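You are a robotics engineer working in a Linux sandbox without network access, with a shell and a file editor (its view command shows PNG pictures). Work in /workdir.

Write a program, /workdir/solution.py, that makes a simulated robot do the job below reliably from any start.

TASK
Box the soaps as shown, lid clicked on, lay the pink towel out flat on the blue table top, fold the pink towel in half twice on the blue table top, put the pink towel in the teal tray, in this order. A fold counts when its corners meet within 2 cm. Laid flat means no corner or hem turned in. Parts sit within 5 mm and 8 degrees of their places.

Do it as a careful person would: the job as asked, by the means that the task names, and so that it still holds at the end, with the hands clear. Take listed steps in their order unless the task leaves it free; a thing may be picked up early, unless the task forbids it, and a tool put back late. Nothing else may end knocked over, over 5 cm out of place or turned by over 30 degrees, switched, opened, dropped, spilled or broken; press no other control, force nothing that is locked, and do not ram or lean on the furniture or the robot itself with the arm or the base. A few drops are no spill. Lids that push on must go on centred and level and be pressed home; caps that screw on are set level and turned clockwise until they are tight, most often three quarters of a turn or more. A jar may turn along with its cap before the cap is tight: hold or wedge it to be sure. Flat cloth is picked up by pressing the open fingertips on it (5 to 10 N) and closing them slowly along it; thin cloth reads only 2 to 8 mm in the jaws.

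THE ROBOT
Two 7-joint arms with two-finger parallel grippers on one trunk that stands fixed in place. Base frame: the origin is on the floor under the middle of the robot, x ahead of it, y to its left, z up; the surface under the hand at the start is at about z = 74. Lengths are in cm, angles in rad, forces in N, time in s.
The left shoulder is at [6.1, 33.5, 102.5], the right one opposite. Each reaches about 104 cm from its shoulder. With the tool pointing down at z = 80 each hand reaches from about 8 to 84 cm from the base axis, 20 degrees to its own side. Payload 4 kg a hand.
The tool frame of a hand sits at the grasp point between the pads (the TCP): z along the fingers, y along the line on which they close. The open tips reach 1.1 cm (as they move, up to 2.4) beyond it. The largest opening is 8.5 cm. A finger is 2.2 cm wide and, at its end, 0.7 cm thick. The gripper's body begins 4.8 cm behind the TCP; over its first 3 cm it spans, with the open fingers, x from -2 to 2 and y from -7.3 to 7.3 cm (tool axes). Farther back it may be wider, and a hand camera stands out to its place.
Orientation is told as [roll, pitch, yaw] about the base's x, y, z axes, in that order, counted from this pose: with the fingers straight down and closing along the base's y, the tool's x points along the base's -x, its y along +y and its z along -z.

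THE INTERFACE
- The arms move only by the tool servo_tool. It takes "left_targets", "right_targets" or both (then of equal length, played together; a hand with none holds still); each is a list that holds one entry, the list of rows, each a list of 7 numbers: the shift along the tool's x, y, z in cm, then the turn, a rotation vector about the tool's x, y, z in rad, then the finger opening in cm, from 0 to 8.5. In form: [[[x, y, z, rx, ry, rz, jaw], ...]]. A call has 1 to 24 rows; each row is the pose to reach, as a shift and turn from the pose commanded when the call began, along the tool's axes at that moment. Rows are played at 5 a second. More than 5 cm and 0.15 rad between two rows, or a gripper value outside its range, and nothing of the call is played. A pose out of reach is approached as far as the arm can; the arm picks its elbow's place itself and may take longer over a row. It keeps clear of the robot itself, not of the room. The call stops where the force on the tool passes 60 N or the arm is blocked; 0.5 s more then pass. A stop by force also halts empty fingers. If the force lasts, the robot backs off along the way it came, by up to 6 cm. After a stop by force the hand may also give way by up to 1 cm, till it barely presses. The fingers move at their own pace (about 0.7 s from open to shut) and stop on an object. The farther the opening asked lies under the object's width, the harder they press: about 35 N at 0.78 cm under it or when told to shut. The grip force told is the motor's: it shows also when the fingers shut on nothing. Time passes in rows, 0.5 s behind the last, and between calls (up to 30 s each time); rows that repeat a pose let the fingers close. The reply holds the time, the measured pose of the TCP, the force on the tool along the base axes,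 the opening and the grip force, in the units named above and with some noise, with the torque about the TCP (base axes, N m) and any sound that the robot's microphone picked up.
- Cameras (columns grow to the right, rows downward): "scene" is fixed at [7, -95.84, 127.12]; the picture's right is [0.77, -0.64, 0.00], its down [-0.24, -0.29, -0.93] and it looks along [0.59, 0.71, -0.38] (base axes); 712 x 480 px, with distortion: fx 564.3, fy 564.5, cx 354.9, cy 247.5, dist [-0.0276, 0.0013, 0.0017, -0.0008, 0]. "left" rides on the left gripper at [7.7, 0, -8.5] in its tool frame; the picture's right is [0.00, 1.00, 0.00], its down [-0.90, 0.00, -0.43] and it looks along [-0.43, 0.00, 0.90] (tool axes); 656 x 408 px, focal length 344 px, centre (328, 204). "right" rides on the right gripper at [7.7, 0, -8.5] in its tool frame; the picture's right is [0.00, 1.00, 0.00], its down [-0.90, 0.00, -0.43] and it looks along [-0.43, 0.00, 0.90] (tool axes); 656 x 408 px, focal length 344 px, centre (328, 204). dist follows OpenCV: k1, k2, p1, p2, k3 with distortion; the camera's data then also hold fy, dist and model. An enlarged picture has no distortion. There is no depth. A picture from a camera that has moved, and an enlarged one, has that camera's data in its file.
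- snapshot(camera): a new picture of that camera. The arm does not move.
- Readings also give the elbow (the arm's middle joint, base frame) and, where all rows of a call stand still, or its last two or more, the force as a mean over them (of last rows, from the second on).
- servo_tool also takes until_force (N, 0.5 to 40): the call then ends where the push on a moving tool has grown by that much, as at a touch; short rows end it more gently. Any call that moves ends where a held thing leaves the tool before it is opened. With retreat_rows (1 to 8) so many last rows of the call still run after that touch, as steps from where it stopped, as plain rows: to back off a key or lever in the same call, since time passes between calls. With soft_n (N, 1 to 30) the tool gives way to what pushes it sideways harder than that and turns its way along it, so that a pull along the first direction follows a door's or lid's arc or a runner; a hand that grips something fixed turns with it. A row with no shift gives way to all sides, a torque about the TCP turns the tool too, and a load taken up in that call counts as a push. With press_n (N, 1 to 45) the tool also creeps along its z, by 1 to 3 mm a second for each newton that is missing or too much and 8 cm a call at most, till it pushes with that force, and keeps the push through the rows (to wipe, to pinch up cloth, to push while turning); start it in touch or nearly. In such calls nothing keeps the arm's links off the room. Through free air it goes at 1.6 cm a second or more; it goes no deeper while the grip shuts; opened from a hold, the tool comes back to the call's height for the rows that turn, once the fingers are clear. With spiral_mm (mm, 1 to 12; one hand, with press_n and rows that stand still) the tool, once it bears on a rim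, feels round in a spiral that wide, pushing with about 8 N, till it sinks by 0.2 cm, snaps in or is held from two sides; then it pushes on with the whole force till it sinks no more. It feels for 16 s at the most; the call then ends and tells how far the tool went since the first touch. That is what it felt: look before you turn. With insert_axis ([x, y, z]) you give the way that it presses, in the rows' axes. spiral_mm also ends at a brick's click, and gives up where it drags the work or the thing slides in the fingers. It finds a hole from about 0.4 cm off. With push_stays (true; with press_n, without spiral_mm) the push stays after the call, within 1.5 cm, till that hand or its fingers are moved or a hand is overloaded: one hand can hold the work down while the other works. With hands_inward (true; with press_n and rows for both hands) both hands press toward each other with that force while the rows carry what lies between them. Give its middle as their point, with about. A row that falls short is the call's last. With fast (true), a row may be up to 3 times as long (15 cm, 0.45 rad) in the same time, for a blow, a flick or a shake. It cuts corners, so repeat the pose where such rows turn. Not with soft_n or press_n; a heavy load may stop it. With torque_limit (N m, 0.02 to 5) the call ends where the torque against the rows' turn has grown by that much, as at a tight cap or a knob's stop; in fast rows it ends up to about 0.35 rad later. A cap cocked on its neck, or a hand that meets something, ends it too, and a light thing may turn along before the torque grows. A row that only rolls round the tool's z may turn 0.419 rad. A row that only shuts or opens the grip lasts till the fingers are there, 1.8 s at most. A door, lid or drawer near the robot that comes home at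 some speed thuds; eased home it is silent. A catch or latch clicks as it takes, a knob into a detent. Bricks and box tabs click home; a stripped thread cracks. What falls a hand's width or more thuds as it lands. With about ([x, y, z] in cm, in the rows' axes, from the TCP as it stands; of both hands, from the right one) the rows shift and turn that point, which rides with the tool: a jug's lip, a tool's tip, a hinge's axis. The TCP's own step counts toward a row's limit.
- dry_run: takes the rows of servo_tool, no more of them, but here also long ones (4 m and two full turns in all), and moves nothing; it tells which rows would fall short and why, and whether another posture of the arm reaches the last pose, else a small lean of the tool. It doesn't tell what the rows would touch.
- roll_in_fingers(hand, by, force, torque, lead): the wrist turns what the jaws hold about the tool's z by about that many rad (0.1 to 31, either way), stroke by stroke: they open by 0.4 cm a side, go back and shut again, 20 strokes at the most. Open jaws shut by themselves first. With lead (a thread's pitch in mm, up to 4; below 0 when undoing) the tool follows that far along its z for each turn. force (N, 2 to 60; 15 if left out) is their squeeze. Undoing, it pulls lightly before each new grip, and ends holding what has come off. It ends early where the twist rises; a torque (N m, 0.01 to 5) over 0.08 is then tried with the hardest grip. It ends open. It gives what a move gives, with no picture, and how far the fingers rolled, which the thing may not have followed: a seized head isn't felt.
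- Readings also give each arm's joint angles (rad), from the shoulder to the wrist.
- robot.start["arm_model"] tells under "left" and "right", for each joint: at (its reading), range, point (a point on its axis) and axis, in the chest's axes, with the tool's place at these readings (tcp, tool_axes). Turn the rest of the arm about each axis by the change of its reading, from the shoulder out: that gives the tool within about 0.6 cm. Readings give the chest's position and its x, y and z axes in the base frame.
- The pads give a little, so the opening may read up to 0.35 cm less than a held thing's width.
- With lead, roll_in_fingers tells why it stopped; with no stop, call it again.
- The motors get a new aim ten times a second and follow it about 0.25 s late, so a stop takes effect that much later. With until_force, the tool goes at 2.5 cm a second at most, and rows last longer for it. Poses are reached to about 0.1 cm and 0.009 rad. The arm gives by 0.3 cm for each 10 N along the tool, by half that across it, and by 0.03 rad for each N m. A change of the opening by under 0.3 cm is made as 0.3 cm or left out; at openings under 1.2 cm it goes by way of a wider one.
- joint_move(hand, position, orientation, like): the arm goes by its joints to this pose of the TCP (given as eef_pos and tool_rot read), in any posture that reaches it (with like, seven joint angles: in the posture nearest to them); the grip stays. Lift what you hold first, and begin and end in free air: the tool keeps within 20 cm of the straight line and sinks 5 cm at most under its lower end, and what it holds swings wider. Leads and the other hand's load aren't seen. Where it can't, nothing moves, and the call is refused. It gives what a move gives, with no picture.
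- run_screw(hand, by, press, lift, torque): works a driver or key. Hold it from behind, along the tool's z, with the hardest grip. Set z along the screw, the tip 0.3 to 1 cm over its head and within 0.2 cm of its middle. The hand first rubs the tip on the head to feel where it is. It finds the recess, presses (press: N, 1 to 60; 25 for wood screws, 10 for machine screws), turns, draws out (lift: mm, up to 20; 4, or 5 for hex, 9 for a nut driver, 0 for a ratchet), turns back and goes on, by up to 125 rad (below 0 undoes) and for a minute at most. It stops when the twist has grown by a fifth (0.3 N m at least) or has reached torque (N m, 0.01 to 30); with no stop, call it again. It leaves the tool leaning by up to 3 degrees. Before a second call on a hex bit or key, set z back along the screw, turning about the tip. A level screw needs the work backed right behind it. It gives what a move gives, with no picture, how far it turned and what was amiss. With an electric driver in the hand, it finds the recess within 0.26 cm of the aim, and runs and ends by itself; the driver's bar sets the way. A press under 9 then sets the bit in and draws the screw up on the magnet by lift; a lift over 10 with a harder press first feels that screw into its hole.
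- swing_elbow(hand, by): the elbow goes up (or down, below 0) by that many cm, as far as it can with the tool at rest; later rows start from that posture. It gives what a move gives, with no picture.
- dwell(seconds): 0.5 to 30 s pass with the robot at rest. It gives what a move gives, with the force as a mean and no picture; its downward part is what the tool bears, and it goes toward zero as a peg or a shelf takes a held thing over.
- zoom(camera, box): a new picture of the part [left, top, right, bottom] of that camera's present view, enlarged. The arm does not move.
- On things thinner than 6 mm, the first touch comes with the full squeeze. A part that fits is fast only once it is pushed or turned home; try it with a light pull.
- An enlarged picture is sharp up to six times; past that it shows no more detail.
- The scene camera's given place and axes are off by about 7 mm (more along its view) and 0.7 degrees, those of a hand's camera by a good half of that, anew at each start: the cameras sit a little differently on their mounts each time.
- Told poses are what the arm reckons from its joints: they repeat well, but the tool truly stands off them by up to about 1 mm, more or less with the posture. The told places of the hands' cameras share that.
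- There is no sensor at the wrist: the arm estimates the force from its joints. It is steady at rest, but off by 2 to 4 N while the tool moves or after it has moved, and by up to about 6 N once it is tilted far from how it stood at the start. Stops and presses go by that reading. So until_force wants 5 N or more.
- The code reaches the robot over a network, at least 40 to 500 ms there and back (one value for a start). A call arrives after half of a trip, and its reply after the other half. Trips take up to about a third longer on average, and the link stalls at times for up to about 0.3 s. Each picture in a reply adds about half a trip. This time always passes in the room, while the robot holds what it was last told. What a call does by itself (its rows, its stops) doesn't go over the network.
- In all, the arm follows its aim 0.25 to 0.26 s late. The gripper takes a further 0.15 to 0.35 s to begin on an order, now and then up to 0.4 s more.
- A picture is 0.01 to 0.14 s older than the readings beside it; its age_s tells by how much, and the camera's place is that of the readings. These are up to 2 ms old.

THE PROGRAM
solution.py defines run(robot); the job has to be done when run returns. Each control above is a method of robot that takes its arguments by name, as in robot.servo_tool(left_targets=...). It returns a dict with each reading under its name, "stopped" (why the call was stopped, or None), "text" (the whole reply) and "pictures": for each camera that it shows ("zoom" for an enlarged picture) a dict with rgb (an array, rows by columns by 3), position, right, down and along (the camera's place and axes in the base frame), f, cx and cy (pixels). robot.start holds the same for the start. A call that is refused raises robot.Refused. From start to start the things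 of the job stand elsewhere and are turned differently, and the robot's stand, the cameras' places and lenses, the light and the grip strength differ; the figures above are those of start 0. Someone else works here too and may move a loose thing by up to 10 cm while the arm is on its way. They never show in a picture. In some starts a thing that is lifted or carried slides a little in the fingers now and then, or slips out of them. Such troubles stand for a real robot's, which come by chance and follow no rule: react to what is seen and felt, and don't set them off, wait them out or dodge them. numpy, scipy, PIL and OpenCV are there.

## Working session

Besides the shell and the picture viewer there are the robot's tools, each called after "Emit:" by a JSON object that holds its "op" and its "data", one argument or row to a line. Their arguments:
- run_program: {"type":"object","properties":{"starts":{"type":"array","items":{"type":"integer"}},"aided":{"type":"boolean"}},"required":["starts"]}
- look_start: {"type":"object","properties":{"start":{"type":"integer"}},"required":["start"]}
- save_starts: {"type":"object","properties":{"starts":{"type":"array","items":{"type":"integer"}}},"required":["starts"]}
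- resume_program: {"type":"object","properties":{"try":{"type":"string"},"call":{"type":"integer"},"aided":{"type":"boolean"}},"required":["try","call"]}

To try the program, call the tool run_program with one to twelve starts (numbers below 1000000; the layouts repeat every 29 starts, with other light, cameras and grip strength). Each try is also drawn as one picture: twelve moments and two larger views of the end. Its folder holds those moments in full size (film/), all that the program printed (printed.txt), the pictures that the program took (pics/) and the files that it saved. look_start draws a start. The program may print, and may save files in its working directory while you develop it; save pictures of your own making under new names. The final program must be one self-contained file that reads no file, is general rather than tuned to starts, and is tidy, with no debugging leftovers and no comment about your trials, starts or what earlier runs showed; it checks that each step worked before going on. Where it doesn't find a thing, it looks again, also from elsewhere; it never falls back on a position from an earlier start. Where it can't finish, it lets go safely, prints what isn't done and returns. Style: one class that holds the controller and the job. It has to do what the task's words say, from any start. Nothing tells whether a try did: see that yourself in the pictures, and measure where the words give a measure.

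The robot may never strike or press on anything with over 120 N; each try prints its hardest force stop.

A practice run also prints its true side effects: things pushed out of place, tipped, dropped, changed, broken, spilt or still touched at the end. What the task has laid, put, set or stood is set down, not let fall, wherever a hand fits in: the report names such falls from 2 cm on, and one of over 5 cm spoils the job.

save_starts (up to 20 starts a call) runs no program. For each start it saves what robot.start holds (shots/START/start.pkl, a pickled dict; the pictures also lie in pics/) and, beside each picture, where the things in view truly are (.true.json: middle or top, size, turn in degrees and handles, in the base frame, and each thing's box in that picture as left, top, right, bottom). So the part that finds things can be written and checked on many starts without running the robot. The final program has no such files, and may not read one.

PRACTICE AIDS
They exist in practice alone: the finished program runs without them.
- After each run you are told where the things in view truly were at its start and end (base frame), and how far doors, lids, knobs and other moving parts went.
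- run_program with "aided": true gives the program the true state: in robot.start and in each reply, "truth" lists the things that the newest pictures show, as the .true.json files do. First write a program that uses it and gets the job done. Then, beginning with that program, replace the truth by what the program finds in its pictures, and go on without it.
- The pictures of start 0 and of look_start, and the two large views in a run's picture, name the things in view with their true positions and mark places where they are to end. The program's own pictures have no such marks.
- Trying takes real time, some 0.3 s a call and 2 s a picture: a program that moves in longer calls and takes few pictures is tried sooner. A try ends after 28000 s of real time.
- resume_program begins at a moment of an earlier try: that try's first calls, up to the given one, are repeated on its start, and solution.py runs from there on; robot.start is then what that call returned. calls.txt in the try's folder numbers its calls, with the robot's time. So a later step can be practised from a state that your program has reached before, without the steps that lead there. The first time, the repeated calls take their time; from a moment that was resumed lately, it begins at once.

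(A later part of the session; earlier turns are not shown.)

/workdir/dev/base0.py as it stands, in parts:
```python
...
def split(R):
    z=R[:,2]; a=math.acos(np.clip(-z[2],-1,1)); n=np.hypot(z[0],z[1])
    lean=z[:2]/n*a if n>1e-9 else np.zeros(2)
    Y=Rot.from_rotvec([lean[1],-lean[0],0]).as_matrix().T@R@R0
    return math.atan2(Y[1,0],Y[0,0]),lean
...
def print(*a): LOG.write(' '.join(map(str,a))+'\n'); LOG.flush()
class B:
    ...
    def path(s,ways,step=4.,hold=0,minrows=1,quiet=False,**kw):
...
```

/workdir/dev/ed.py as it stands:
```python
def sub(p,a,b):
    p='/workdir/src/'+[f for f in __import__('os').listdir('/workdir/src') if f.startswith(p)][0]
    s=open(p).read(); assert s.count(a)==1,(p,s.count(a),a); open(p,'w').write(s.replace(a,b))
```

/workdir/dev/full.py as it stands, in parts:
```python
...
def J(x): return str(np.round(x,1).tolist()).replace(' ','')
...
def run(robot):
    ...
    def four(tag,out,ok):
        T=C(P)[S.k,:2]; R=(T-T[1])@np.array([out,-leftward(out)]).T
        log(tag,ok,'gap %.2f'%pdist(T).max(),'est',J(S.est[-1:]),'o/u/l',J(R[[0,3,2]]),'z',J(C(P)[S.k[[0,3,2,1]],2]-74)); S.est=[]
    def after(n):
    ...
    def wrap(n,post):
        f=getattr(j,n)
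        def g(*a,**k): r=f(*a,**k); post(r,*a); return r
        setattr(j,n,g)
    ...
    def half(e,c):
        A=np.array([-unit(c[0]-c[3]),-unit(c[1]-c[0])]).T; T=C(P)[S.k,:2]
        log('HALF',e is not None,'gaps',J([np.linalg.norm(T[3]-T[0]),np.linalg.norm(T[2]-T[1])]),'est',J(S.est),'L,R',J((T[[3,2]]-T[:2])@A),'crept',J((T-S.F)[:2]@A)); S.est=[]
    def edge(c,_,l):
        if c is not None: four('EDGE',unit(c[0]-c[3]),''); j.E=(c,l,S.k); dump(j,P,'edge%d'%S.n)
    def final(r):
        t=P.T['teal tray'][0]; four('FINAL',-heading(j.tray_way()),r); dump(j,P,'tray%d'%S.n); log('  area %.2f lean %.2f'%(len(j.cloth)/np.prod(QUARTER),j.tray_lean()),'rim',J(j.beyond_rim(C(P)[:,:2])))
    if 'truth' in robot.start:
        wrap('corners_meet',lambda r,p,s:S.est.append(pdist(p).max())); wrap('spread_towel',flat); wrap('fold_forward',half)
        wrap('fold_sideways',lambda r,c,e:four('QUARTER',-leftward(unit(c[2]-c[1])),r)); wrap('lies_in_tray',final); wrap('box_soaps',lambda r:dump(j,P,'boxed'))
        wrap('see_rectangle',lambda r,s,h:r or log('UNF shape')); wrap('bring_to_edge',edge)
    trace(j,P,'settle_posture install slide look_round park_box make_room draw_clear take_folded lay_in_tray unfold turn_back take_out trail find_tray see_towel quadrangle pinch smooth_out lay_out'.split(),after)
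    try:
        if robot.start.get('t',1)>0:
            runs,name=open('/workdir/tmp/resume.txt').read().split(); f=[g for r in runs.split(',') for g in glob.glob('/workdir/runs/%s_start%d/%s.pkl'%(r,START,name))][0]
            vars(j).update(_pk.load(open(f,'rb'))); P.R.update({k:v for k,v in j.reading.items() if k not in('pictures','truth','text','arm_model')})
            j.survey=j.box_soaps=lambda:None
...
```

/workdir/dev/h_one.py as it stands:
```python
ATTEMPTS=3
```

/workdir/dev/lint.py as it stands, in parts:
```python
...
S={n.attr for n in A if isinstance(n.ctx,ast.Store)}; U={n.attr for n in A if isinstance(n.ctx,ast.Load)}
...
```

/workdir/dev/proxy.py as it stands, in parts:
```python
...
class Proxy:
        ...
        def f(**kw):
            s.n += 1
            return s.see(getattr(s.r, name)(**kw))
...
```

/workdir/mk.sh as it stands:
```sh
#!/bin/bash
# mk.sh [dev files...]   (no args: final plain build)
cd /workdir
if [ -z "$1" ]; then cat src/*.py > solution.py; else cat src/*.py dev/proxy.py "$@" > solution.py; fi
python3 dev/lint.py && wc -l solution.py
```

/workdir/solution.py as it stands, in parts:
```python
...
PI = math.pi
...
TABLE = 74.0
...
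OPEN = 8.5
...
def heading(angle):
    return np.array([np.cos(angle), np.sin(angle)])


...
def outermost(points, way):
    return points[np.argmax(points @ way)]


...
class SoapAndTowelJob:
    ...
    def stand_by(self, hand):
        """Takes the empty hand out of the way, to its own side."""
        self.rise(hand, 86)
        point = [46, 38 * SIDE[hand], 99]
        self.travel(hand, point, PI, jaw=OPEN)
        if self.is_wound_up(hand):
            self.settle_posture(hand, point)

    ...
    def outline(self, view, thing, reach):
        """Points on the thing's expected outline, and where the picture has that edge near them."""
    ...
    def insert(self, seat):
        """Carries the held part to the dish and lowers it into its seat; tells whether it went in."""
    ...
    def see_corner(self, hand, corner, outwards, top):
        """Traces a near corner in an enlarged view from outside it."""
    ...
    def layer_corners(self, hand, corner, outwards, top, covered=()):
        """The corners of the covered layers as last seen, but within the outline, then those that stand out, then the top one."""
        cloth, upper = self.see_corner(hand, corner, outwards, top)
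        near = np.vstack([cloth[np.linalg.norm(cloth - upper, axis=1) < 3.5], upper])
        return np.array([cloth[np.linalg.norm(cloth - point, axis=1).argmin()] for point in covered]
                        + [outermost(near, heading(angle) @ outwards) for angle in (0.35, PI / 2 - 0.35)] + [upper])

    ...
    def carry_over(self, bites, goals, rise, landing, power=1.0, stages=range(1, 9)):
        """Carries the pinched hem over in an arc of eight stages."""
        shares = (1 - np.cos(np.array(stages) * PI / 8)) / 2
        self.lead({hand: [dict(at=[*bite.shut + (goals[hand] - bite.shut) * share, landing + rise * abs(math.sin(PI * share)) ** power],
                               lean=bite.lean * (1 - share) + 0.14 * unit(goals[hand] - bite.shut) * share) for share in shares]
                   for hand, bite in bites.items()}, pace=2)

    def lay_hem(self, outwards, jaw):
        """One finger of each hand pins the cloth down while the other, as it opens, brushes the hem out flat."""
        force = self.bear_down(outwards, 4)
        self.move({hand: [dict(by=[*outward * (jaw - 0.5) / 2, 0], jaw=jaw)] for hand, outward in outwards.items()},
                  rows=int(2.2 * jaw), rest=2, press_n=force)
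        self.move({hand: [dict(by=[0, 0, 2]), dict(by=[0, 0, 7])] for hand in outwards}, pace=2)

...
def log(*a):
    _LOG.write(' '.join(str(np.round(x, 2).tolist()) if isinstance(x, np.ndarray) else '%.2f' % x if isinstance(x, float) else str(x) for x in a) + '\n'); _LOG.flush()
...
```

```bash
cd /workdir && cat src/f_soap.py
```

```text
    # ------------------------------------------------------------------ handling parts

    def grasp_yaw(self, part, point, jaw):
        """Of the two ways round to hold a part there, the one that is clear and easy for the wrist."""
        easy = self.easy_yaw("left", point)
        first = nearest(yaw_of(part.frame) + GRIPS.get(part.kind, GRIPS["lid"]).yaw, easy, PI)
        yaws = [yaw for yaw in (first, first - PI, first + PI) if abs(yaw - easy) < 2.5]
        return max(yaws, key=lambda yaw: min(1.0, self.hand_room(point, yaw, UPRIGHT, jaw, besides=[part], cloth=False)))

    def grasp(self, part):
        """The pose in which to take the part, and how much room the hand has there."""
        grip = GRIPS.get(part.kind, GRIPS["lid"])
        middle = carry(part.frame, [0, 0, grip.tips])
        point = middle + [0, 0, tip_length(grip.tight + 0.8)]
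        yaw = self.grasp_yaw(part, point, grip.wide)
        for jaw in (grip.wide, grip.wide - 0.6, grip.wide - 1.2):
            room = self.hand_room(point, yaw, UPRIGHT, jaw, besides=[part, self.dish if self.is_in_dish(part) else None])
            if room > 0.5:
                break
        return Record(point=point, yaw=yaw, jaw=jaw,
                      possible=room > 0.1 and self.reaches("left", [*point[:2], HOVER]))

    def is_in_dish(self, part):
        return (abs(carry(np.linalg.inv(self.dish.frame), part.frame[:3, 3])[:2]) < (8, 4)).all()

    def refit(self, view, thing):
        """Puts the thing where this view shows it, at or near its last place; tells whether it is there."""
        before = thing.frame
        slacks = [ON_TABLE] if thing.kind in ("dish", "tray", "box") else [ON_TABLE, ASKEW]
        for searching in (False, True):
            others = [other for other in self.loose if other is not thing and other.kind == thing.kind]
            starts = [found.frame for found in self.spot([view], thing.kind, 2, before[:3, 3])] if searching else [before]
            for start in sorted(starts, key=lambda start: np.linalg.norm((start - before)[:2, 3])):
                if searching and any(np.linalg.norm((start - other.frame)[:2, 3]) < 2 for other in others):
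                    continue
                thing.frame = start
                for slack in slacks:
                    self.fit([view], [thing], slack, (16, 8, 4, 2))
                    if thing.match > 0.62 and thing.visible > 0.35:
                        return True
        thing.frame = before
        return False

    def hover(self, part):
        """Looks at the part from close above till it is where the hand is; tells whether it was found."""
        if carry(np.linalg.inv(self.leaflet), part.frame[:3, 3])[0] > -14:
            self.check_leaflet()
        for _ in range(4):
            grasp = self.grasp(part)
            point = [*grasp.point[:2], HOVER]
            self.get_ready("left", HOVER)
            if self.reaches("left", point) and self.hand_room(point, grasp.yaw, UPRIGHT, OPEN, cloth=False) > 0.3:
                self.travel("left", point, grasp.yaw, jaw=OPEN)
                self.view = self.look("left")
            else:
                self.view = self.overlook("left", point, 107, 0.55)
            if not self.refit(self.view, part):
                self.view = self.overlook("left", point)
                if not self.refit(self.view, part):
                    return False
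            elif np.linalg.norm(part.frame[:2, 3] - point[:2]) < 1.5:
                return True
        return False

    def fetch_near(self, part):
        """Finds the part and, where the hand cannot get round it, first slides it to where it can."""
        for _ in range(4):
            if not self.hover(part):
                return False
            if self.grasp(part).possible:
                return True
            self.slide(part)
        return False

    def footprint(self, part, place):
        size = KINDS[part.kind].size
        x, y = np.meshgrid(np.linspace(-0.5, 0.5, 9) * size[0], np.linspace(-0.5, 0.5, 3) * size[1])
        return carry(place, np.stack([x.ravel(), y.ravel(), np.full(x.size, 0.5)], axis=1))

    def free_at(self, part, place):
        """The room round a part that lay there, the table's edges counted."""
        points = self.footprint(part, place)
        return min(self.room(points, [part]).min(), points[:, 0].min() - self.table.near,
                   self.table.left - points[:, 1].max())

    def plan_slide(self, part):
        """The shift to the nearest free place within reach or, where no straight way leads to one, into the open."""
        start, goals = part.frame, []
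        cramped = min(self.free_at(part, start), 1.0) - 0.3
        for angle in np.arange(0, 2 * PI, PI / 24):
            for distance in np.arange(1.5, 30, 1.5):
                place = shifted(start, heading(angle) * distance)
                free, part.frame = self.free_at(part, place), place
                if free < cramped:
                    break
                if free > 1.0 and self.reaches("left", place[:3, 3] + [1.2, 0, 10]) and self.grasp(part).possible:
                    goals.append((distance + 12 * max(0, 2.5 - free), *heading(angle) * distance, 0))
                    if free > 2.5:
                        break
                elif free > 1.0 and distance > 4:
                    away = np.linalg.norm(place[:3, 3] - self.shoulder["left"])
                    goals.append((100 + away - min(free, 6), *heading(angle) * distance, 0))
        part.frame = start
        if not goals:
            raise RuntimeError(f"the {part.kind} cannot be got at")
        return np.array(min(goals)[1:])

    def slide(self, part):
        """Draws a part to where it can be taken, with the shut fingertips on its top."""
        shift = self.plan_slide(part)
        top = carry(part.frame, [2.0, 0, 0.5] if part.kind == "grid" else [0, 0, KINDS[part.kind].size[2]])
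        lean = self.lean_to_reach("left", top + [0, 0, 7])
        # Leaning fingers touch with their near edge, and a part that is drawn by its front half tips over.
        top += [*0.9 * unit(lean), 0] - 0.5 * unit(shift)
        point = top - tip_length(0) * tool_axes(0, lean)[:, 2]
        easy = self.easy_yaw("left", point)
        yaw = max(easy + np.array([0, 0.5, -0.5, 1, -1, 1.57, -1.57, 2.1, -2.1]), key=lambda yaw: min(
            [2.0] + [self.hand_room(point + share * shift, yaw, lean, 0, besides=[part], cloth=False)
                     for share in (0, 0.5, 1)]))
        above = point + [0, 0, 4]
        self.travel("left", above + [0, 0, 3], yaw, self.lean_to_reach("left", above + [0, 0, 3]), 0)
        self.go("left", dict(at=point + [0, 0, 1.5], lean=lean))
        touched = not self.go("left", dict(at=point - [0, 0, 2.2 if part.kind == "dish" else 0.8]), pace=0.4, until_force=5)
        if touched:
            self.go("left", dict(by=shift), pace=0.8, press_n=self.bear_down(["left"], 6))
            part.frame = shifted(part.frame, shift)
        self.go("left", dict(by=[0, 0, 5]))

    def pick(self, part):
        """Takes the part up and tells whether it is held."""
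        if not self.fetch_near(part):
            return False
        grasp = self.grasp(part)
        self.go("left", dict(at=[*grasp.point[:2], max(grasp.point[2] + 3.5, TABLE + 7)], yaw=grasp.yaw, lean=UPRIGHT,
                             jaw=grasp.jaw), rows=3, rest=2)
        self.go("left", dict(at=grasp.point), pace=0.5, until_force=9)
        if self.position("left")[2] > grasp.point[2] + 0.5:
            self.rise("left", HOVER)
            return False
        self.go("left", dict(jaw=GRIPS[part.kind].tight), rows=4, rest=3)
        self.grip = np.linalg.inv(self.tool("left")) @ part.frame
        self.grip[1, 3] = 0
        self.grip[:3, :3] = Rotation.align_vectors(
            [[0, 1, 0], [0, 0, 1]], [np.round(self.grip[1, :3]), self.grip[2, :3]], [np.inf, 1])[0].as_matrix()
        self.held = part
        self.grip_seen = self.see_held(self.grip)[0]
        if not self.holds_part():
            return False
        if np.linalg.norm((self.grip_seen - self.grip)[:3, 3]) > 0.45:
            self.grip = self.grip_seen
        part.frame = self.tool("left") @ self.grip
        return self.lift_held()

    def carry_height(self, part):
        return TABLE + (1.2 if part.kind == "box" else CARRY + 0.4 * (part.kind == "lid"))

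    def shift_held(self, place, yaw=None, **options):
        """Moves the held part to this frame, or that frame turned half round; tells whether it got there.

        With a yaw for the hand it is a long way, which leads round what stands there.
        """
        wanted = self.pose("left")[3] if yaw is None else yaw
        tools = [place @ nudge([0, 0, 0, 0, 0, half]) @ np.linalg.inv(self.grip) for half in (0, PI)]
        tool = min(tools, key=lambda tool: abs(nearest(yaw_and_lean(tool[:3, :3])[0] - wanted, 0)))
        turned, lean = yaw_and_lean(tool[:3, :3])
        if yaw is None:
            arrived = self.go("left", dict(at=tool[:3, 3], yaw=turned, lean=lean), **options)
        else:
            arrived = self.travel("left", tool[:3, 3], turned, lean, besides=[self.dish], pace=2.5)
        self.held.frame = self.tool("left") @ self.grip
        return arrived

    def lift_held(self, height=None):
        """Holds the part level where it is, at this height or the one for carrying."""
        part = self.held
        level = lying(part.frame[:2, 3], yaw_of(part.frame), height or self.carry_height(part))
        return abs(level - part.frame).max() < 0.15 or self.shift_held(level, pace=1.5)

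    def placing_yaw(self, place):
        return self.grasp_yaw(Record(kind=self.held.kind, frame=place), place[:3, 3] + [0, 0, 3], self.jaw["left"])

    def bring_over(self, place, yaw):
        """Carries the held part to this frame, low, but over the towel if that lies on the way."""
        passed = np.linspace(self.held.frame[:3, 3], place[:3, 3], 12)[2:-2, None, :2]
        reach = np.hypot(*KINDS[self.held.kind].size[:2]) / 2
        if len(self.cloth) and np.linalg.norm(passed - self.cloth, axis=2).min() < reach - 3.5:
            return self.lift_held(TABLE + 7) and self.shift_held(raised(place, TABLE + 7), yaw) and self.shift_held(place)
        return self.shift_held(place, yaw)

    def see_held(self, grip):
        """The held part's frame in the tool's, as a new view has it, and that view."""
        part, view = self.held, self.look("left")
        part.frame = self.tool("left") @ grip
        slack = [0.1, 0.7, 0.7, 0.15, 0.01, 0.01] if part.kind == "grid" else [0.7, 0.05, 0.7, 0.01, 0.15, 0.01]
        self.fit([view], [part], np.array(slack), (30, 15, 7, 3, 2))
        return np.linalg.inv(self.tool("left")) @ part.frame, view

    def holds_part(self):
        return self.held.match > 0.5 and abs(self.width("left") - GRIPS[self.held.kind].width) < 0.25

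    def inspect_held(self):
        """Follows how the part has slid in the fingers. Gives a view without it, or None where it is gone."""
        part, (seen, view) = self.held, self.see_held(self.grip_seen)
        slip = np.linalg.inv(self.grip_seen) @ seen
        if not self.holds_part() or np.linalg.norm(slip[:3, 3]) > 2.5:
            return None
        if Rotation.from_matrix(slip[:3, :3]).magnitude() < 0.07:
            slip[:3, :3] = np.eye(3)
        if np.linalg.norm(slip[:3, 3]) < 0.17:
            slip[:3, 3] = 0
        self.grip, self.grip_seen = self.grip @ slip, self.grip_seen @ slip
        for piece in KINDS[part.kind].pieces:
            self.hide(view, carry(part.frame, piece), 0.15)
        part.frame = self.tool("left") @ self.grip
        return view

    def let_go(self):
        """Opens the fingers where they are and draws them up."""
        part, self.held = self.held, None
        part.frame = self.tool("left") @ self.grip
        self.go("left", dict(jaw=GRIPS[part.kind].loose), rows=3, rest=2)
        self.go("left", dict(by=[0, 0, 2.5]), dict(at=[*self.position("left")[:2], max(HOVER, self.position("left")[2] + 3)]), pace=1.5)

    def lower_held(self, place):
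        """Lowers the held part to this frame till it touches; gives how far above it that was."""
        self.lift_held()
        self.shift_held(raised(place, self.held.frame[2, 3]), pace=2, rows=2, rest=1)
        self.shift_held(place, pace=0.4, until_force=7)
        return self.held.frame[2, 3] - place[2, 3]

    def put_aside(self):
        """Sets the held part down on the nearest free spot."""
        part = self.held
        places = [lying(part.frame[:2, 3] + heading(angle) * distance, yaw_of(part.frame))
                  for distance in range(0, 30, 3) for angle in np.arange(0, 2 * PI, PI / 6)]
        free = (place for place in places if self.free_at(part, place) > 3 and self.reaches("left", place[:3, 3] + [0, 0, 10]))
        place = next(free, places[0])
        self.lower_held(raised(place, TABLE - 0.3))
        self.let_go()

    # ------------------------------------------------------------------ the soap box

    def box_soaps(self):
        for name, seat in [("grid", GRID_SEAT)] + [("soap", seat) for seat in SOAP_SEATS] + [("lid", LID_SEAT)]:
            self.install(name, seat)
            self.seated.append((name, seat))

    def install(self, name, seat):
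        for attempt in range(6):
            parts = [part for part in self.loose if part.kind == name]
            if not parts or not self.fetch_dish(first=not self.seated or attempt > 0):
                self.look_round()
                continue
            part = min(parts, key=lambda part: np.linalg.norm((part.frame - self.dish.frame)[:2, 3]))
            if self.pick(part) and self.insert(seat):
                self.let_go()
                if self.close_lid(part) if name == "lid" else self.sits(part, seat):
                    self.loose = [other for other in self.loose if other is not part]
                    return
            else:
                if self.held is not None:
                    self.put_aside() if self.inspect_held() else self.let_go()
                self.look_round()
        raise RuntimeError(f"the {name} does not sit in its place")

    def fetch_dish(self, first):
        """Sees to it that the dish is known closely and stands where the hand can work over it."""
        return not first and self.grasp(self.dish).possible or self.keeping_ends(self.fetch_near, self.dish)

    def keeping_ends(self, find, *arguments):
        """Runs a search for the dish so that its ends keep their names."""
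        before = yaw_of(self.dish.frame)
        found = find(*arguments)
        self.dish.frame = lying(self.dish.frame[:2, 3], nearest(yaw_of(self.dish.frame), before, PI))
        return found

    def insert(self, seat):
        """Carries the held part to the dish and lowers it into its seat; tells whether it went in."""
        for _ in range(4):
            before = self.dish.frame
            self.bring_over(*self.lookout(before @ nudge([*seat, 0, 0, 0])))
            view = self.inspect_held()
            if view is None or not self.keeping_ends(self.follow_dish, view) or not self.grasp(self.dish).possible:
                return False
            change = np.linalg.inv(before) @ self.dish.frame
            if np.linalg.norm(change[:2, 3]) > 1 or abs(yaw_of(change)) > 0.12:
                continue
            if np.linalg.norm(change[:2, 3]) < 0.3 and abs(yaw_of(change)) < 0.025:
                self.dish.frame = before @ lying(change[:2, 3] / 2, yaw_of(change) / 2, 0)
            if self.seat_held(self.dish.frame @ nudge([*seat, 0, 0, 0])):
                return True
            self.lift_held()
        return False

    def lookout(self, seat):
        """Where to hold the part near this seat so that it does not hide the dish, and the hand's yaw."""
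        part, place = self.held, raised(seat, self.carry_height(self.held))
        yaw = self.placing_yaw(place)
        if part.kind == "grid":
            return shifted(place, 6 * heading(yaw)), yaw

        def worth(side):
            point = side[:3, 3] + [0, 0, 3.5]
            room = min(self.free_at(part, side), self.hand_room(point, yaw, UPRIGHT, self.jaw["left"], cloth=False) + 2, 3)
            return self.reaches("left", point), room, -np.linalg.norm((side - part.frame)[:2, 3])

        return max((place @ nudge([0, side, 0, 0, 0, 0]) for side in (9.5, -9.5)), key=worth), yaw

    def seat_held(self, place):
        """Lowers the held part into this seat, feeling round where it meets the rim; tells whether it is in."""
        if self.held.kind == "soap":
            # The fingertips stay over the rim, which is narrower than they stand.
            tips = carry(np.linalg.inv(self.grip), [0, 0, tip_length(self.width("left"))])[2]
            return self.lower_held(raised(place, max(place[2, 3] + 0.1, TABLE + 2.35 - tips))) < 0.45
        self.sounds = ""
        gap = self.lower_held(raised(place, place[2, 3] - 0.1))
        for feeling in ({}, dict(spiral_mm=5)):
            if 0.7 < gap < 2.5:
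                self.go("left", {}, rows=5, press_n=8, **feeling)
                self.held.frame = self.tool("left") @ self.grip
                gap = (self.held.frame - place)[2, 3]
        if gap < 0.7 and self.held.kind == "lid":
            self.go("left", {}, rows=8, press_n=20)
        return gap < 0.7

    def follow_dish(self, view):
        """Finds the dish from the loaded hand, if need be by looking round low over the table."""
        if self.refit(view, self.dish):
            return True
        start, views = self.held.frame, [view]
        for step in ([7, 7], [7, -7], [-7, -7], [-7, 7]):
            place = shifted(start, step)
            if self.reaches("left", place[:3, 3] + [0, 0, 4]) and self.free_at(self.held, place) > 0:
                self.shift_held(place, pace=2.5)
                views.append(self.inspect_held())
                if views[-1] is None:
                    return False
                for found in self.spot(views, "dish", 1, self.dish.frame[:3, 3]):
                    self.dish.frame = found.frame
                    return True
        return False

    def sits(self, part, seat):
        """Looks whether the part lies level in its seat."""
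        self.go("left", dict(at=[*self.dish.frame[:2, 3], HOVER], jaw=OPEN, lean=UPRIGHT), rest=1)
        self.view = self.look("left")
        if not self.keeping_ends(self.refit, self.view, self.dish) and not self.keeping_ends(self.hover, self.dish):
            return False
        place = part.frame = self.dish.frame @ nudge([*seat, 0, 0, 0])
        if part.kind == "grid":
            ridge = np.array([[[0, y, 2.75] for y in np.linspace(-1.8, 1.8, 12)]])
            return max(self.vote([self.view], ["white"], carry(place, ridge + [x, 0, 0])).mean() for x in (-0.2, 0, 0.2)) > 0.4
        self.fit([self.view], [part], ON_TABLE / 10, (8, 4, 2))
        off = np.linalg.inv(place) @ part.frame
        return part.match > 0.6 and (abs(off[:2, 3]) < 0.5).all() and abs(yaw_of(off)) < 0.12

    def close_lid(self, lid):
        """Presses the lid home with the fingertips till it has clicked."""
        for along, force in ((0, 28), (4.5, 28), (-4.5, 28), (0, 40)):
            if "snap" in self.sounds or "click" in self.sounds:
                self.dish = Record(kind="box", frame=self.dish.frame)
                return True
            top = carry(self.dish.frame, [along, 0, 4.0 + tip_length(0)])
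            self.go("left", dict(at=top + [0, 0, 3], jaw=0), rows=4, rest=2)
            self.go("left", dict(at=top), pace=0.4, until_force=6)
            self.go("left", {}, rows=8, press_n=force)
            self.go("left", dict(by=[0, 0, 3]))
        return False

    def park_box(self):
        """Takes the shut box by its lid to the side of the towel's lane; tells whether there was need to."""
        box, edge = self.dish, self.lane + TOWEL[0] / 2
        place = lying((self.table.near + 17, min(self.table.left - 6, edge + 13)), 0)
        for tries in range(4):
            if not self.hover(box):
                self.dish = box = next(iter(self.spot(self.views_round(), "box", 1)), box)
            elif self.footprint(box, box.frame)[:, 1].min() > min(edge + 8, place[1, 3] - 4.5):
                return tries > 0
            elif self.pick(box):
                self.bring_over(raised(place, self.carry_height(box)), self.placing_yaw(place))
                if self.inspect_held():
                    self.lower_held(raised(place, TABLE - 0.3))
            if self.held is not None:
                self.let_go()
        raise RuntimeError("the box is in the towel's way")
```

```bash
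cd /workdir && cat src/d_vision.py; cat dev/lint.py dev/ed.py; cp -r src bak/src_0750
```

```text
    # ------------------------------------------------------------------ pictures

    def look(self, hand):
        return self.develop(hand, self.call("snapshot", camera=hand)["pictures"][hand])

    def develop(self, hand, picture):
        """A view: the picture, balanced on the table's colour, with a mask for each colour."""
        rgb = picture["rgb"].astype(np.float32) + 3
        smooth = cv2.GaussianBlur(rgb, (0, 0), 0.9)
        tint = np.log(smooth / smooth[..., 1:2])
        blueness = tint[..., 2] - tint[..., 0]
        table = (blueness > 0.15) & (tint[..., 2] > -0.4 * tint[..., 0] - 0.02) & (tint[..., 0] < -0.04)
        table &= smooth[..., 1] > 45
        axes = np.array([picture[way] for way in ("right", "down", "along")]).T
        if hand not in self.cast:
            self.cast[hand] = np.median(tint[table], axis=0) - TABLE_TINT
            self.stalk[hand] = (picture["position"] - self.position(hand)) @ axes
        tint -= self.cast[hand]
        hue = (np.degrees(np.arctan2(tint[..., 2], tint[..., 0])) + 30) % 360 - 30
        strength = np.hypot(tint[..., 0], tint[..., 2])
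        masks = {colour: (hue > low) & (hue <= high) & (strength > 0.12) & (smooth.max(axis=2) > 21)
                 for colour, (low, high) in HUES.items()}
        level = np.median(smooth[..., 1][masks["blue"]]) if masks["blue"].sum() > 3000 else 100.0
        share, light = (cv2.blur(masks["blue"] * value, (91, 91)) for value in (np.float32(1), smooth[..., 1]))
        shaded = 1.15 * (light + 0.02 * level) / (share + 0.02)
        masks["white"] = (strength <= 0.12) & (smooth[..., 1] > np.minimum(1.05 * level, shaded))
        view = Record(hand=hand, rgb=rgb * np.exp(-self.cast[hand]).astype(np.float32) / level, masks=masks,
                      told=frame(self.position(hand) + axes @ self.stalk[hand], axes),
                      focal=picture["f"], centre=np.array([picture["cx"], picture["cy"]]),
                      hidden=np.zeros(rgb.shape[:2], np.uint8))
        for piece in fingers(self.width(hand)):
            self.hide(view, carry(self.tool(hand), piece), 0.3)
        view.bare = view.hidden.copy()
        if self.leaflet is not None:
            self.hide(view, carry(self.leaflet, LEAFLET_HULL), 0.5)
        return view

    def hide(self, view, points, margin):
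        """Marks the hull of these points as a part of the view that tells nothing."""
        points = (points[:, None] + margin * np.vstack([np.eye(3), -np.eye(3)])).reshape(-1, 3)
        pixels = np.clip(self.project(view, points), -9000, 9000).astype(np.int32)
        cv2.fillConvexPoly(view.hidden, cv2.convexHull(pixels), 1)

    def camera(self, view):
        return view.told @ nudge(self.mount[view.hand])

    def project(self, view, points):
        camera = self.camera(view)
        seen = (np.asarray(points, float) - camera[:3, 3]) @ camera[:3, :3]
        return view.centre + view.focal * seen[..., :2] / np.maximum(seen[..., 2:], 0.5)

    def unproject(self, view, pixels, height):
        camera = self.camera(view)
        slopes = (np.asarray(pixels, float) - view.centre) / view.focal
        rays = np.concatenate([slopes, np.ones_like(slopes[..., :1])], axis=-1) @ camera[:3, :3].T
        return camera[:3, 3] + rays * (height - camera[2, 3]) / rays[..., 2:]

    @staticmethod
    def sample(image, pixels, outside=0.0):
        pixels = pixels.astype(np.float32)
        return cv2.remap(image.astype(np.float32), pixels[..., 0], pixels[..., 1], cv2.INTER_LINEAR,
                         borderValue=outside)

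    @staticmethod
    def cells(low, high, height):
        x, y = np.meshgrid(np.arange(low[0], high[0], CELL), np.arange(low[1], high[1], CELL), indexing="ij")
        return np.stack([x, y, np.full_like(x, height)], axis=-1)

    def vote(self, views, colours, cells):
        """For each cell: 1 where the views show one of these colours, -1 where another, 0 where none sees it."""
        total, count = 0.0, 0.0
        for view in views:
            pixels = self.project(view, cells)
            seen = self.sample(view.hidden, pixels, 1.0) < 0.5
            mask = sum((view.masks[colour] for colour in colours), np.zeros(view.hidden.shape, bool))
            total = total + seen * (2 * self.sample(mask, pixels) - 1)
            count = count + seen
        return total / np.maximum(count, 1)

    # ------------------------------------------------------------------ rigid things

    def outline(self, view, thing, reach):
        """Points on the thing's expected outline, and where the picture has that edge near them."""
        model = KINDS[thing.kind]
        hulls = []
        for piece in model.pieces:
            pixels = self.project(view, carry(thing.frame, piece)).astype(np.float32)
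            order = cv2.convexHull(pixels, returnPoints=False)[:, 0]
            hulls.append((piece[order], pixels[order]))
        points, normals = [np.zeros((0, 3))], [np.zeros((0, 2))]
        for corners, pixels in hulls:
            for k in range(len(corners)):
                side = pixels[k] - pixels[k - 1]
                count = min(int(np.linalg.norm(side) / 4), 60)
                shares = (np.arange(count)[:, None] + 0.5) / max(count, 1)
                points.append(corners[k - 1] + shares * (corners[k] - corners[k - 1]))
                normals.append(np.tile(-leftward(unit(side)), (count, 1)))
        points, normals = np.concatenate(points), np.concatenate(normals)
        pixels = self.project(view, carry(thing.frame, points))
        outer = [all(cv2.pointPolygonTest(hull, tuple(map(float, pixel)), False) < 0 for _, hull in hulls)
                 for pixel in pixels + 1.5 * normals]
        points, normals, pixels = points[outer], normals[outer], pixels[outer]
        if not len(points):
            return Record(points=points, normals=normals, pixels=pixels, visible=0, total=1)
        steps = np.arange(-reach - 3, reach + 3.1, 0.5)
        probes = pixels[:, None] + steps[None, :, None] * normals[:, None]
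        inside = self.sample(view.masks[model.colour] | view.masks[SHADED.get(model.colour, model.colour)], probes) > 0.5
        hidden = self.sample(view.hidden, probes, 1.0) > 0.2
        leaves = inside[:, :-5] & ~(inside | hidden)[:, 1:-4] & ~(inside | hidden)[:, 5:]
        leaves[:, :5] = False
        last = leaves.shape[1] - 1 - np.argmax(leaves[:, ::-1], axis=1)
        colours, each = self.sample(view.rgb, probes), np.arange(len(probes))
        inner, outer = (colours[each[:, None], np.clip(last[:, None] + span, 0, len(steps) - 1)].mean(axis=1)
                        for span in (np.arange(-6, -2), np.arange(3, 7)))
        # Shadows change the background's brightness, so that part of the contrast counts less.
        shade = ((inner - outer) * outer).sum(axis=1) / np.maximum((outer ** 2).sum(axis=1), 1e-6)
        contrast = inner - outer * (1 + 0.8 * shade[:, None])
        drop = np.maximum(-np.diff((colours * contrast[:, None]).sum(axis=2), axis=1), 0) ** 2
        drop *= abs(np.arange(drop.shape[1]) - last[:, None]) <= 4
        offsets = (drop * (steps[:-1] + 0.25)).sum(axis=1) / np.maximum(drop.sum(axis=1), 1e-14)
        found = leaves.any(axis=1)
        return Record(points=points[found], normals=normals[found], total=len(points),
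                      pixels=(pixels + offsets[:, None] * normals)[found],
                      visible=int((found | ~hidden[:, len(steps) // 2]).sum()))

    def fit(self, views, things, slack=ON_TABLE, reaches=(10, 5, 3, 2), tolerance=1.0, calibrate=None):
        """Moves the things, and if asked that hand's camera mount, till their outlines lie on the edges.

        Each thing is told which share of its visible outline matches, and which share is visible.
        """
        free = slack > 0
        starts = [thing.frame.copy() for thing in things]
        spread = np.concatenate([np.tile(slack[free], len(things)), MOUNT_SLACK if calibrate else []])
        guess = np.zeros(len(spread))
        if calibrate:
            guess[-6:] = self.mount[calibrate] / MOUNT_SLACK

        def misfit(values):
            changes = values * spread
            for k, thing in enumerate(things):
                change = np.zeros(6)
                change[free] = changes[k * free.sum():(k + 1) * free.sum()]
                thing.frame = starts[k] @ nudge(change)
            if calibrate:
                self.mount[calibrate] = changes[-6:]
            gaps = [((self.project(view, carry(thing.frame, edge.points)) - edge.pixels) * edge.normals).sum(axis=1)
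                    for view, thing, edge in edges]
            return np.concatenate(gaps + [values])

        def soften(squares):
            scale = np.full(len(squares), (reach / 4) ** 2)
            scale[len(squares) - len(spread):] = 1e4
            ratio = 1 + squares / scale
            return np.array([scale * np.log(ratio), 1 / ratio, np.zeros_like(ratio)])

        for reach in reaches:
            edges = [(view, thing, self.outline(view, thing, reach)) for view in views for thing in things]
            guess = least_squares(misfit, guess, loss=soften, max_nfev=12, xtol=1e-3).x
            misfit(guess)
        for thing in things:
            scales = [view.focal / np.linalg.norm((view.told - thing.frame)[:3, 3]) for view in views]
            own = [self.outline(view, thing, tolerance + 0.07 * scale) for view, scale in zip(views, scales)]
            visible = sum(edge.visible for edge in own)
            thing.match = sum(len(edge.points) for edge in own) / max(visible, 1)
            thing.visible = visible / sum(edge.total for edge in own)

    def spot(self, views, name, count, around=None, least_match=0.4):
        """Up to so many things of this kind, on the whole table or around a point, the clearest first."""
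        model = KINDS[name]
        low, high = (self.table.near - 3, self.table.right), (self.table.near + 68, self.table.left + 3)
        if around is not None:
            low, high = np.maximum(low, around[:2] - 28), np.minimum(high, around[:2] + 28)
        cells = self.cells(low, high, TABLE + (0.5 if name == "grid" else 0.6 * model.size[2]))
        colours = ("yellow", "white", "green") if name == "dish" else (model.colour,)
        votes = self.vote(views, colours, cells).astype(np.float32)
        if name == "grid":
            votes = cv2.morphologyEx(votes, cv2.MORPH_CLOSE, np.ones((5, 5)))
        span = int((np.hypot(*model.size[:2]) / 2 + 1.5) / CELL)
        offsets = np.mgrid[-span:span + 1, -span:span + 1].transpose(1, 2, 0) * CELL
        yaws, scores = np.arange(0, PI, PI / 24), []
        for yaw in yaws:
            beyond = (abs(offsets @ turn(0, 0, yaw)[:2, :2]) - model.size[:2] / 2).max(axis=-1)
            core, ring = beyond < 0, (beyond > 0.3) & (beyond < 1.3)
            pattern = (core / core.sum() - 0.7 * ring / ring.sum()).astype(np.float32)
            scores.append(cv2.filter2D(votes, -1, pattern, borderType=cv2.BORDER_CONSTANT))
        best, turned, things = np.max(scores, axis=0), np.argmax(scores, axis=0), []
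        best[cells[..., 0] < self.table.near + 1] = 0
        for _ in range(count + 3):
            peak = np.unravel_index(np.argmax(best), best.shape)
            if best[peak] < 0.55 or len(things) == count:
                break
            thing = Record(kind=name, frame=lying(cells[peak], yaws[turned[peak]]))
            best[(abs(carry(np.linalg.inv(thing.frame), cells)[..., :2]) < model.size[:2] / 2 + 1.5).all(axis=-1)] = 0
            rivals = [thing] + [Record(kind=name, frame=thing.frame @ nudge([0, 0, 0, 0, 0, PI / 2]))] * (name == "tray")
            for rival in rivals:
                self.fit(views, [rival], reaches=(24, 14, 8, 5) if name == "tray" else (14, 8, 5), tolerance=3.5)
            thing = max(rivals, key=lambda rival: rival.match)
            if thing.match > least_match and (name not in ("dish", "lid") or self.dish_or_lid(views, thing) == name):
                things.append(thing)
        return things

    def dish_or_lid(self, views, thing):
        """From above, the dish shows the lines of its rim, while the lid is smooth."""
        across, along = np.meshgrid(np.linspace(-2.45, 2.45, 50), np.linspace(-5, 5, 30))
        top = np.stack([along, across, np.full_like(along, KINDS[thing.kind].size[2])], axis=-1)
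        steps = []
        for view in views:
            pixels = self.project(view, carry(thing.frame, top))
            rows = (self.sample(view.hidden, pixels, 1.0) < 0.5).all(axis=1)
            if rows.sum() >= 10:
                profile = np.log(self.sample(view.rgb[..., 1], pixels[rows])).mean(axis=0)
                steps.append(abs(profile[4:] - 2 * profile[2:-2] + profile[:-4]).max())
        return None if not steps else "dish" if np.percentile(steps, 30) > 0.12 else "lid"
import ast,builtins,sys,symtable,re
src=open('/workdir/solution.py').read(); top=symtable.symtable(src,'s','exec')
G={s.get_name() for s in top.get_symbols() if s.is_assigned() or s.is_imported() or s.is_namespace()}|set(dir(builtins))
def walk(t):
    for s in t.get_symbols():
        if s.is_global() and s.is_referenced() and s.get_name() not in G: print('UNDEFINED',s.get_name(),'in',t.get_name())
    for c in t.get_children(): walk(c)
walk(top)
T=ast.parse(src); C=[n for n in T.body if isinstance(n,ast.ClassDef) and n.name=='SoapAndTowelJob'][0]
M={n.name for n in C.body if isinstance(n,ast.FunctionDef)}
A=[n for n in ast.walk(C) if isinstance(n,ast.Attribute) and isinstance(n.value,ast.Name) and n.value.id=='self']
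S={n.attr for n in A if isinstance(n.ctx,ast.Store)}; U={n.attr for n in A if isinstance(n.ctx,ast.Load)}
for a in U-M-S: print('NO ATTR',a)
if len(sys.argv)>1:
    for a in (M|S)-U-{'__init__'}: print('unused',a)
    for g in G-set(dir(builtins)):
        if len(re.findall(r'\b%s\b'%g,src))<2: print('unused',g)
def sub(p,a,b):
    p='/workdir/src/'+[f for f in __import__('os').listdir('/workdir/src') if f.startswith(p)][0]
    s=open(p).read(); assert s.count(a)==1,(p,s.count(a),a); open(p,'w').write(s.replace(a,b))
```

```bash
cd /workdir && cat > tmp/sim.py <<'E'
import sys; sys.argv=['x','48']
exec(open('tmp/stats.py').read().split("if __name__")[0])
from scipy.spatial.distance import pdist
Q=[r for r in rows if 'q' in r and r['qg']<4]
F=[r for r in Q if 'f' in r and r['fg']<4]
D=np.array([[0,.75],[0,.4],[0,.1],[0,0]])
for r in F:
    q=np.vstack([r['q'],[0,0]]); r['p']=pdist(q+D).max()
print(np.array(sorted((r['fg'],r['qg'],r['p'],r['fe']) for r in F))[::-1][:25])
G=[r for r in Q if int(r['d'][:3])>=55]
rng=np.random.default_rng(0)
for da in (-.3,-.15,0,.15):
  out=[]
  for dh in (-.15,0,.15,.3,.45):
    ok=[]
    for r in G:
        q=np.vstack([r['q'],[0,0]]).astype(float); 
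        if int(r['d'][:3])==58: q[2,1]+=.3; q[:2,1]+=.15
        else: q[2,1]-=.13; q[:2,1]-=.07
        q[:2]+=[da,dh]
        for _ in range(50):
            e=rng.normal(0,.15,(3,1)); f=q+D; f[0,0]+=rng.normal(-.15,.4); f[1,0]+=rng.normal(-.2,.25)
            ok.append((pdist(q).max()+e[0,0]<1.65, pdist(q).max()+e[0,0]<1.65 and pdist(q+D).max()+e[0,0]<1.75 and pdist(f).max()+e[1,0]-.15<1.65))
    out.append(np.mean(ok,0).round(2).tolist())
  print(da,out)
E
python3 tmp/sim.py
```

```text
[[2.38 1.92 2.3  1.5 ]
 [2.22 1.66 1.83  nan]
 [2.12 1.52 1.69 1.9 ]
 [2.12 1.33 1.45 2.  ]
 [2.08 1.7  1.55 1.9 ]
 [2.02 1.96 1.98 1.1 ]
 [2.   1.43 1.4  1.9 ]
 [1.98 2.5  2.28  nan]
 [1.98 2.14 1.92  nan]
 [1.94 1.71 1.64 1.8 ]
 [1.86 1.6  1.62 1.7 ]
 [1.81 1.43 1.32 1.7 ]
 [1.75 1.71 1.62 1.6 ]
 [1.68 1.   0.97 1.7 ]
 [1.65 1.33 1.3  1.6 ]
 [1.63 1.17 1.6  1.4 ]
 [1.61 1.22 1.32 1.6 ]
 [1.61 0.98 1.11  nan]
 [1.6  1.24 1.22 6.8 ]
 [1.6  1.24 1.2  1.4 ]
 [1.56 1.1  1.15 1.3 ]
 [1.53 1.42 1.21  nan]
 [1.49 1.22 1.21 1.3 ]
 [1.4  1.36 1.21 1.2 ]
 [1.3  1.56 1.82 0.6 ]]
-0.3 [[0.54, 0.45], [0.61, 0.5], [0.65, 0.53], [0.67, 0.52], [0.69, 0.53]]
-0.15 [[0.55, 0.48], [0.59, 0.49], [0.64, 0.53], [0.67, 0.54], [0.68, 0.54]]
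0 [[0.54, 0.46], [0.57, 0.49], [0.6, 0.51], [0.64, 0.55], [0.66, 0.53]]
0.15 [[0.51, 0.45], [0.56, 0.48], [0.58, 0.49], [0.61, 0.51], [0.62, 0.51]]
```

```bash
cd /workdir && cat > tmp/e.py <<'E'
import sys; sys.path.insert(0,'/workdir/dev')
from ed import sub
sub('b2','''"right": (-1.1, 1.6)}
SHORT = 6.4         # how far short of the lower end the hand lands in the second fold
# How far apart corners may be seen. The folded towel gets less, since carrying it shifts its layers.
MEETING = {"half": 1.95, "quarter": 1.65, "tray": 1.8}
''','''"right": (-1.1, 1.3)}
# The same in the second fold: toward the hems, and beyond the lower end.
SECOND_LANDING = np.array([0.25, -6.5])
# How far apart corners may be seen. The outline hides the inner layers of the folded towel, so that gets less.
MEETING = {"half": 1.95, "quarter": 1.65, "carried": 1.75, "tray": 1.65}
DRIFT = (0.0, 0.1, 0.4, 0.75)   # of the four layers toward their hems, from the lowest up, as the towel is carried
''')
sub('b2','ATTEMPTS = 10','ATTEMPTS = 12')
sub('g_','''    def layer_corners(self, hand, corner, outwards, top, covered=()):
        """The corners of the covered layers as last seen, but within the outline, then those that stand out, then the top one."""
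        cloth, upper = self.see_corner(hand, corner, outwards, top)
        near = np.vstack([cloth[np.linalg.norm(cloth - upper, axis=1) < 3.5], upper])
        return np.array([cloth[np.linalg.norm(cloth - point, axis=1).argmin()] for point in covered]
                        + [outermost(near, heading(angle) @ outwards) for angle in (0.35, PI / 2 - 0.35)] + [upper])

    def corners_meet(self, points, stage):
        """Holds them to a stricter limit than the task's, which eases toward it with each attempt."""
        return pdist(points).max() < min(MEETING[stage] + 0.06 * self.attempt, 2.0)
''','''    def layer_corners(self, hand, corner, outwards, top, covered=(), tucked=()):
        """The corners of the hidden layers, then the top one, then the two that stand out most.

        Covered corners are given by their places, tucked ones from the top corner; both are kept within the outline.
        """
        cloth, upper = self.see_corner(hand, corner, outwards, top)
        near = np.vstack([cloth[np.linalg.norm(cloth - upper, axis=1) < 3.5], upper])
        hidden = [*covered, *(upper + offset @ outwards for offset in tucked)]
        return np.array([cloth[np.linalg.norm(cloth - point, axis=1).argmin()] for point in hidden] + [upper]
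                        + [outermost(near, heading(angle) @ outwards) for angle in (0.35, PI / 2 - 0.35)])

    def corners_meet(self, points, stage):
        """Holds them to a stricter limit than the task's, which eases toward it in the last attempts."""
        return pdist(points).max() < max(MEETING[stage], 2.0 - 0.06 * (ATTEMPTS - 1 - self.attempt))
''')
sub('i_','return {hand: end[[0, -1]] for hand, end in ends.items()}','return {hand: end[:2] for hand, end in ends.items()}')
sub('i_','''        aside, deep = outwards @ (start - ends["left"].mean(axis=0))
        self.carry_over(bites, {"left": lower.mean(axis=0) + np.array([aside, -SHORT - deep]) @ outwards}, 12, TABLE + 4.9, 0.5)
        self.lay_hem({"left": inward}, OPEN)
        self.stand_by("left")
        return self.corners_meet(self.layer_corners("right", lower[1], outwards, TABLE + 2.6, lower), "quarter")
''','''        mirrored = outwards @ (start - ends["left"].mean(axis=0)) * [1, -1]
        goal = lower.mean(axis=0) + (mirrored + SECOND_LANDING) @ outwards
        self.carry_over(bites, {"left": goal}, 12, TABLE + 4.9, 0.5)
        self.lay_hem({"left": inward}, OPEN)
        self.stand_by("left")
        # The inner layer keeps its distance from the hem of the top one, and its end is pushed out.
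        inner = np.array([outwards[0] @ (ends["left"][1] - ends["left"][0]), 2.0])
        layers = self.layer_corners("right", lower[1], outwards, TABLE + 2.6, lower, [inner])
        return self.corners_meet(layers, "quarter") and self.corners_meet(layers[:4] + np.outer(DRIFT, outwards[0]), "carried")
''')
sub('k_','except (RuntimeError, self.robot.Refused) as trouble:','except Exception as trouble:')
E
python3 tmp/e.py
python3 - <<'E'
p='/workdir/dev/full.py'; s=open(p).read()
s=s.replace("J(S.est[-1:])","J(S.est)")
s=s.replace("wrap('corners_meet',lambda r,p,s:S.est.append(pdist(p).max()))","wrap('corners_meet',lambda r,p,s:(S.est.append(pdist(p).max()),s=='quarter' and log('  seen',J((p[1:]-p[0])@np.array([[0,-1],[-1,0]])))))")
open(p,'w').write(s)
E
./mk.sh && python3 dev/lint.py x; awk 'length>120' solution.py | wc -l;  awk 'length>130' solution.py | wc -l; cat dev/h_one.py
```

```text
1746 solution.py
unused unproject
unused work
43
14
ATTEMPTS=3
```

```bash
cd /workdir && grep -n unproject dev/*.py tmp/*.py | head -5; for f in src/*.py; do awk -v f=$f 'length>120{print f":"NR": "$0}' $f; done
```

```text
dev/cv.py:14:            w=j.unproject(v,j.project(v,q),z); cv2.circle(im,(int((c[1]-w[1]+R)*s),int((c[0]-w[0]+R)*s)),2,(0,255,0) if q[2]>75.3 else (255,0,0),-1)
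dev/fin.py:13:            w=j.unproject(v,j.project(v,q),t[0]['top_z']-.6); cv2.circle(im,(int((c[1]-w[1]+R)*s),int((c[0]-w[0]+R)*s)),2,(0,255,0) if q[2]>75.3 else (255,0,0),-1)
src/c_motion.py:55:         return next((point + inward * step for step in np.arange(0, 6, 0.5) if self.reaches(hand, point + inward * step, lean)), point)
src/c_motion.py:135:             self.go(hand, dict(at=point, lean=lean if self.reaches(hand, point, lean) else self.lean_to_reach(hand, point)))
src/d_vision.py:108:         inside = self.sample(view.masks[model.colour] | view.masks[SHADED.get(model.colour, model.colour)], probes) > 0.5
src/d_vision.py:195:             rivals = [thing] + [Record(kind=name, frame=thing.frame @ nudge([0, 0, 0, 0, 0, PI / 2]))] * (name == "tray")
src/e_survey.py:14:                 self.move({hand: [dict(at=[x, (y + aside) * SIDE[hand], z], yaw=yaw * SIDE[hand], lean=(lean, 0), jaw=OPEN)]
src/e_survey.py:44:         top = largest(ndimage.binary_opening(self.vote(views, ["blue", "teal", "pink", "yellow", "green"], cells) > 0.2, iterations=2))
src/e_survey.py:57:         paper = largest(ndimage.binary_opening(self.vote(views, ["white", "yellow", "green"], cells) > -0.1, iterations=2)
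src/e_survey.py:82:         cells = self.cells((self.table.near, self.table.right), (self.table.near + 55, self.table.left), TABLE + 1.5)[::4, ::4]
src/f_soap.py:9:         return max(yaws, key=lambda yaw: min(1.0, self.hand_room(point, yaw, UPRIGHT, jaw, besides=[part], cloth=False)))
src/f_soap.py:18:             room = self.hand_room(point, yaw, UPRIGHT, jaw, besides=[part, self.dish if self.is_in_dish(part) else None])
src/f_soap.py:33:             starts = [found.frame for found in self.spot([view], thing.kind, 2, before[:3, 3])] if searching else [before]
src/f_soap.py:124:         touched = not self.go("left", dict(at=point - [0, 0, 2.2 if part.kind == "dish" else 0.8]), pace=0.4, until_force=5)
src/f_soap.py:188:             return self.lift_held(TABLE + 7) and self.shift_held(raised(place, TABLE + 7), yaw) and self.shift_held(place)
src/f_soap.py:223:         self.go("left", dict(by=[0, 0, 2.5]), dict(at=[*self.position("left")[:2], max(HOVER, self.position("left")[2] + 3)]), pace=1.5)
src/f_soap.py:237:         free = (place for place in places if self.free_at(part, place) > 3 and self.reaches("left", place[:3, 3] + [0, 0, 10]))
src/f_soap.py:305:             room = min(self.free_at(part, side), self.hand_room(point, yaw, UPRIGHT, self.jaw["left"], cloth=False) + 2, 3)
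src/f_soap.py:353:             return max(self.vote([self.view], ["white"], carry(place, ridge + [x, 0, 0])).mean() for x in (-0.2, 0, 0.2)) > 0.4
src/g_towel_eye.py:22:         towel.box = towel.box[(np.linalg.norm(towel.box - self.dish.frame[:2, 3], axis=1) < 22) & (towel.box[:, 0] > self.table.near + 3)]
src/g_towel_eye.py:72:             return 1.5 * np.minimum(bend[list(ends)], 1.45).sum() + size - np.maximum(passed - 0.6, 0).sum() - 0.5 * doubts - crowded
src/g_towel_eye.py:109:         """The places that the cloth covers near this corner, between these two outward ways, and its top layer's corner.
src/g_towel_eye.py:115:         middle, upper = (self.project(view, np.pad(places + slant @ outwards, ((0, 0), (0, 0), (0, 1)), constant_values=height))
src/g_towel_eye.py:122:         cloth, layer = (np.vstack([corner - 7 * outwards.sum(axis=0), places[largest(ndimage.binary_opening(mask, np.ones((9, 9))), within)]])
src/h_towel.py:11:         open_, shut = (anchor - inward * (tip_length(gap) * math.sin(lean) + gap / 2 * math.cos(lean)) for gap in (jaw, 0.5))
src/h_towel.py:12:         return Record(open=open_, shut=shut, jaw=jaw, lean=inward * lean, yaw=nearest(bearing(inward) + PI / 2, yaw, PI))
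src/h_towel.py:30:             if self.move({hand: [dict(at=[*bite.shut, self.position(hand)[2] + 0.1], jaw=0)] for hand, bite in bites.items()},
src/h_towel.py:62:         self.move({hand: [dict(by=[*shift, 0])] for hand, (_, shift) in strokes.items()}, pace=0.4, rest=1, press_n=force)
src/h_towel.py:163:             line = unit(towel.outline[(end + 16 * way) % len(towel.outline)] - towel.outline[(end + 4 * way) % len(towel.outline)])
src/h_towel.py:203:         self.lead({hand: [dict(by=[0, 0, 12], lean=self.lean_to_reach(hand, self.position(hand) + [0, 0, 12]))] for hand in HANDS})
src/h_towel.py:216:             self.lead(both((-2, 92, 0, 0), (5, 86, 0, 0), (15, 80, 0, 0), (24, 78, 0, 0.4), (reach, 77.2, 0, 1)), pace=2.5)
src/h_towel.py:231:         self.lead({hand: [dict(at=[near + 14, self.lane, 96]), dict(at=[near + 26, self.lane + 14 * side, 78.5], lean=UPRIGHT)]}, pace=2.5)
src/h_towel.py:240:             strokes[hand] = corners[k] - 1.8 * outward, [np.clip(self.far_line() - corners[k, 0], 0.8, 6), 1.8 * SIDE[hand]]
src/i_fold.py:7:         self.lead({hand: [dict(at=[*bite.shut + (goals[hand] - bite.shut) * share, landing + rise * abs(math.sin(PI * share)) ** power],
src/i_fold.py:8:                                lean=bite.lean * (1 - share) + 0.14 * unit(goals[hand] - bite.shut) * share) for share in shares]
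src/i_fold.py:31:             return {hand: target + LANDING[hand][0] * along - LANDING[hand][1] * inwards[hand] for hand, target in zip(HANDS, targets)}
src/i_fold.py:36:         bites = {hand: self.hem_bite(far + 1.6 * SIDE[hand] * unit(corners[2] - corners[3]), inwards[hand], -SIDE[hand] * PI / 2)
src/i_fold.py:44:         lower = [outermost(self.trace_corner(self.look(hand), near, outwards[hand], TABLE + 0.7)[0], outwards[hand].sum(axis=0))
src/i_fold.py:51:         ends = {hand: self.layer_corners(hand, near, outwards[hand], TABLE + 1.4, [near]) for hand, near in zip(HANDS, lower)}
src/i_fold.py:74:         return self.corners_meet(layers, "quarter") and self.corners_meet(layers[:4] + np.outer(DRIFT, outwards[0]), "carried")
src/i_fold.py:113:             bites = {hand: self.top_bite(hand, point + depth * inward, inward, jaw + wider) for hand, (point, inward) in hems.items()}
src/i_fold.py:116:                 goals = {hand: np.minimum(point + (span - depth) * inward, limits) for hand, (point, inward) in hems.items()}
src/j_tray.py:33:         """Under the open fingertips, turns the end that faces this way toward the robot and slides the towel to the goal."""
src/j_tray.py:106:             if self.refit(self.without_towel(self.look("right")), self.tray) and np.linalg.norm((self.tray.frame - before)[:2, 3]) < 2:
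src/j_tray.py:112:         self.go("right", *[pose(end, aside, 1.8, math.asin(1.4 / (jaw + 0.7)), jaw) for jaw in np.arange(2, 6.1, 0.5)], rows=2, rest=2)
```

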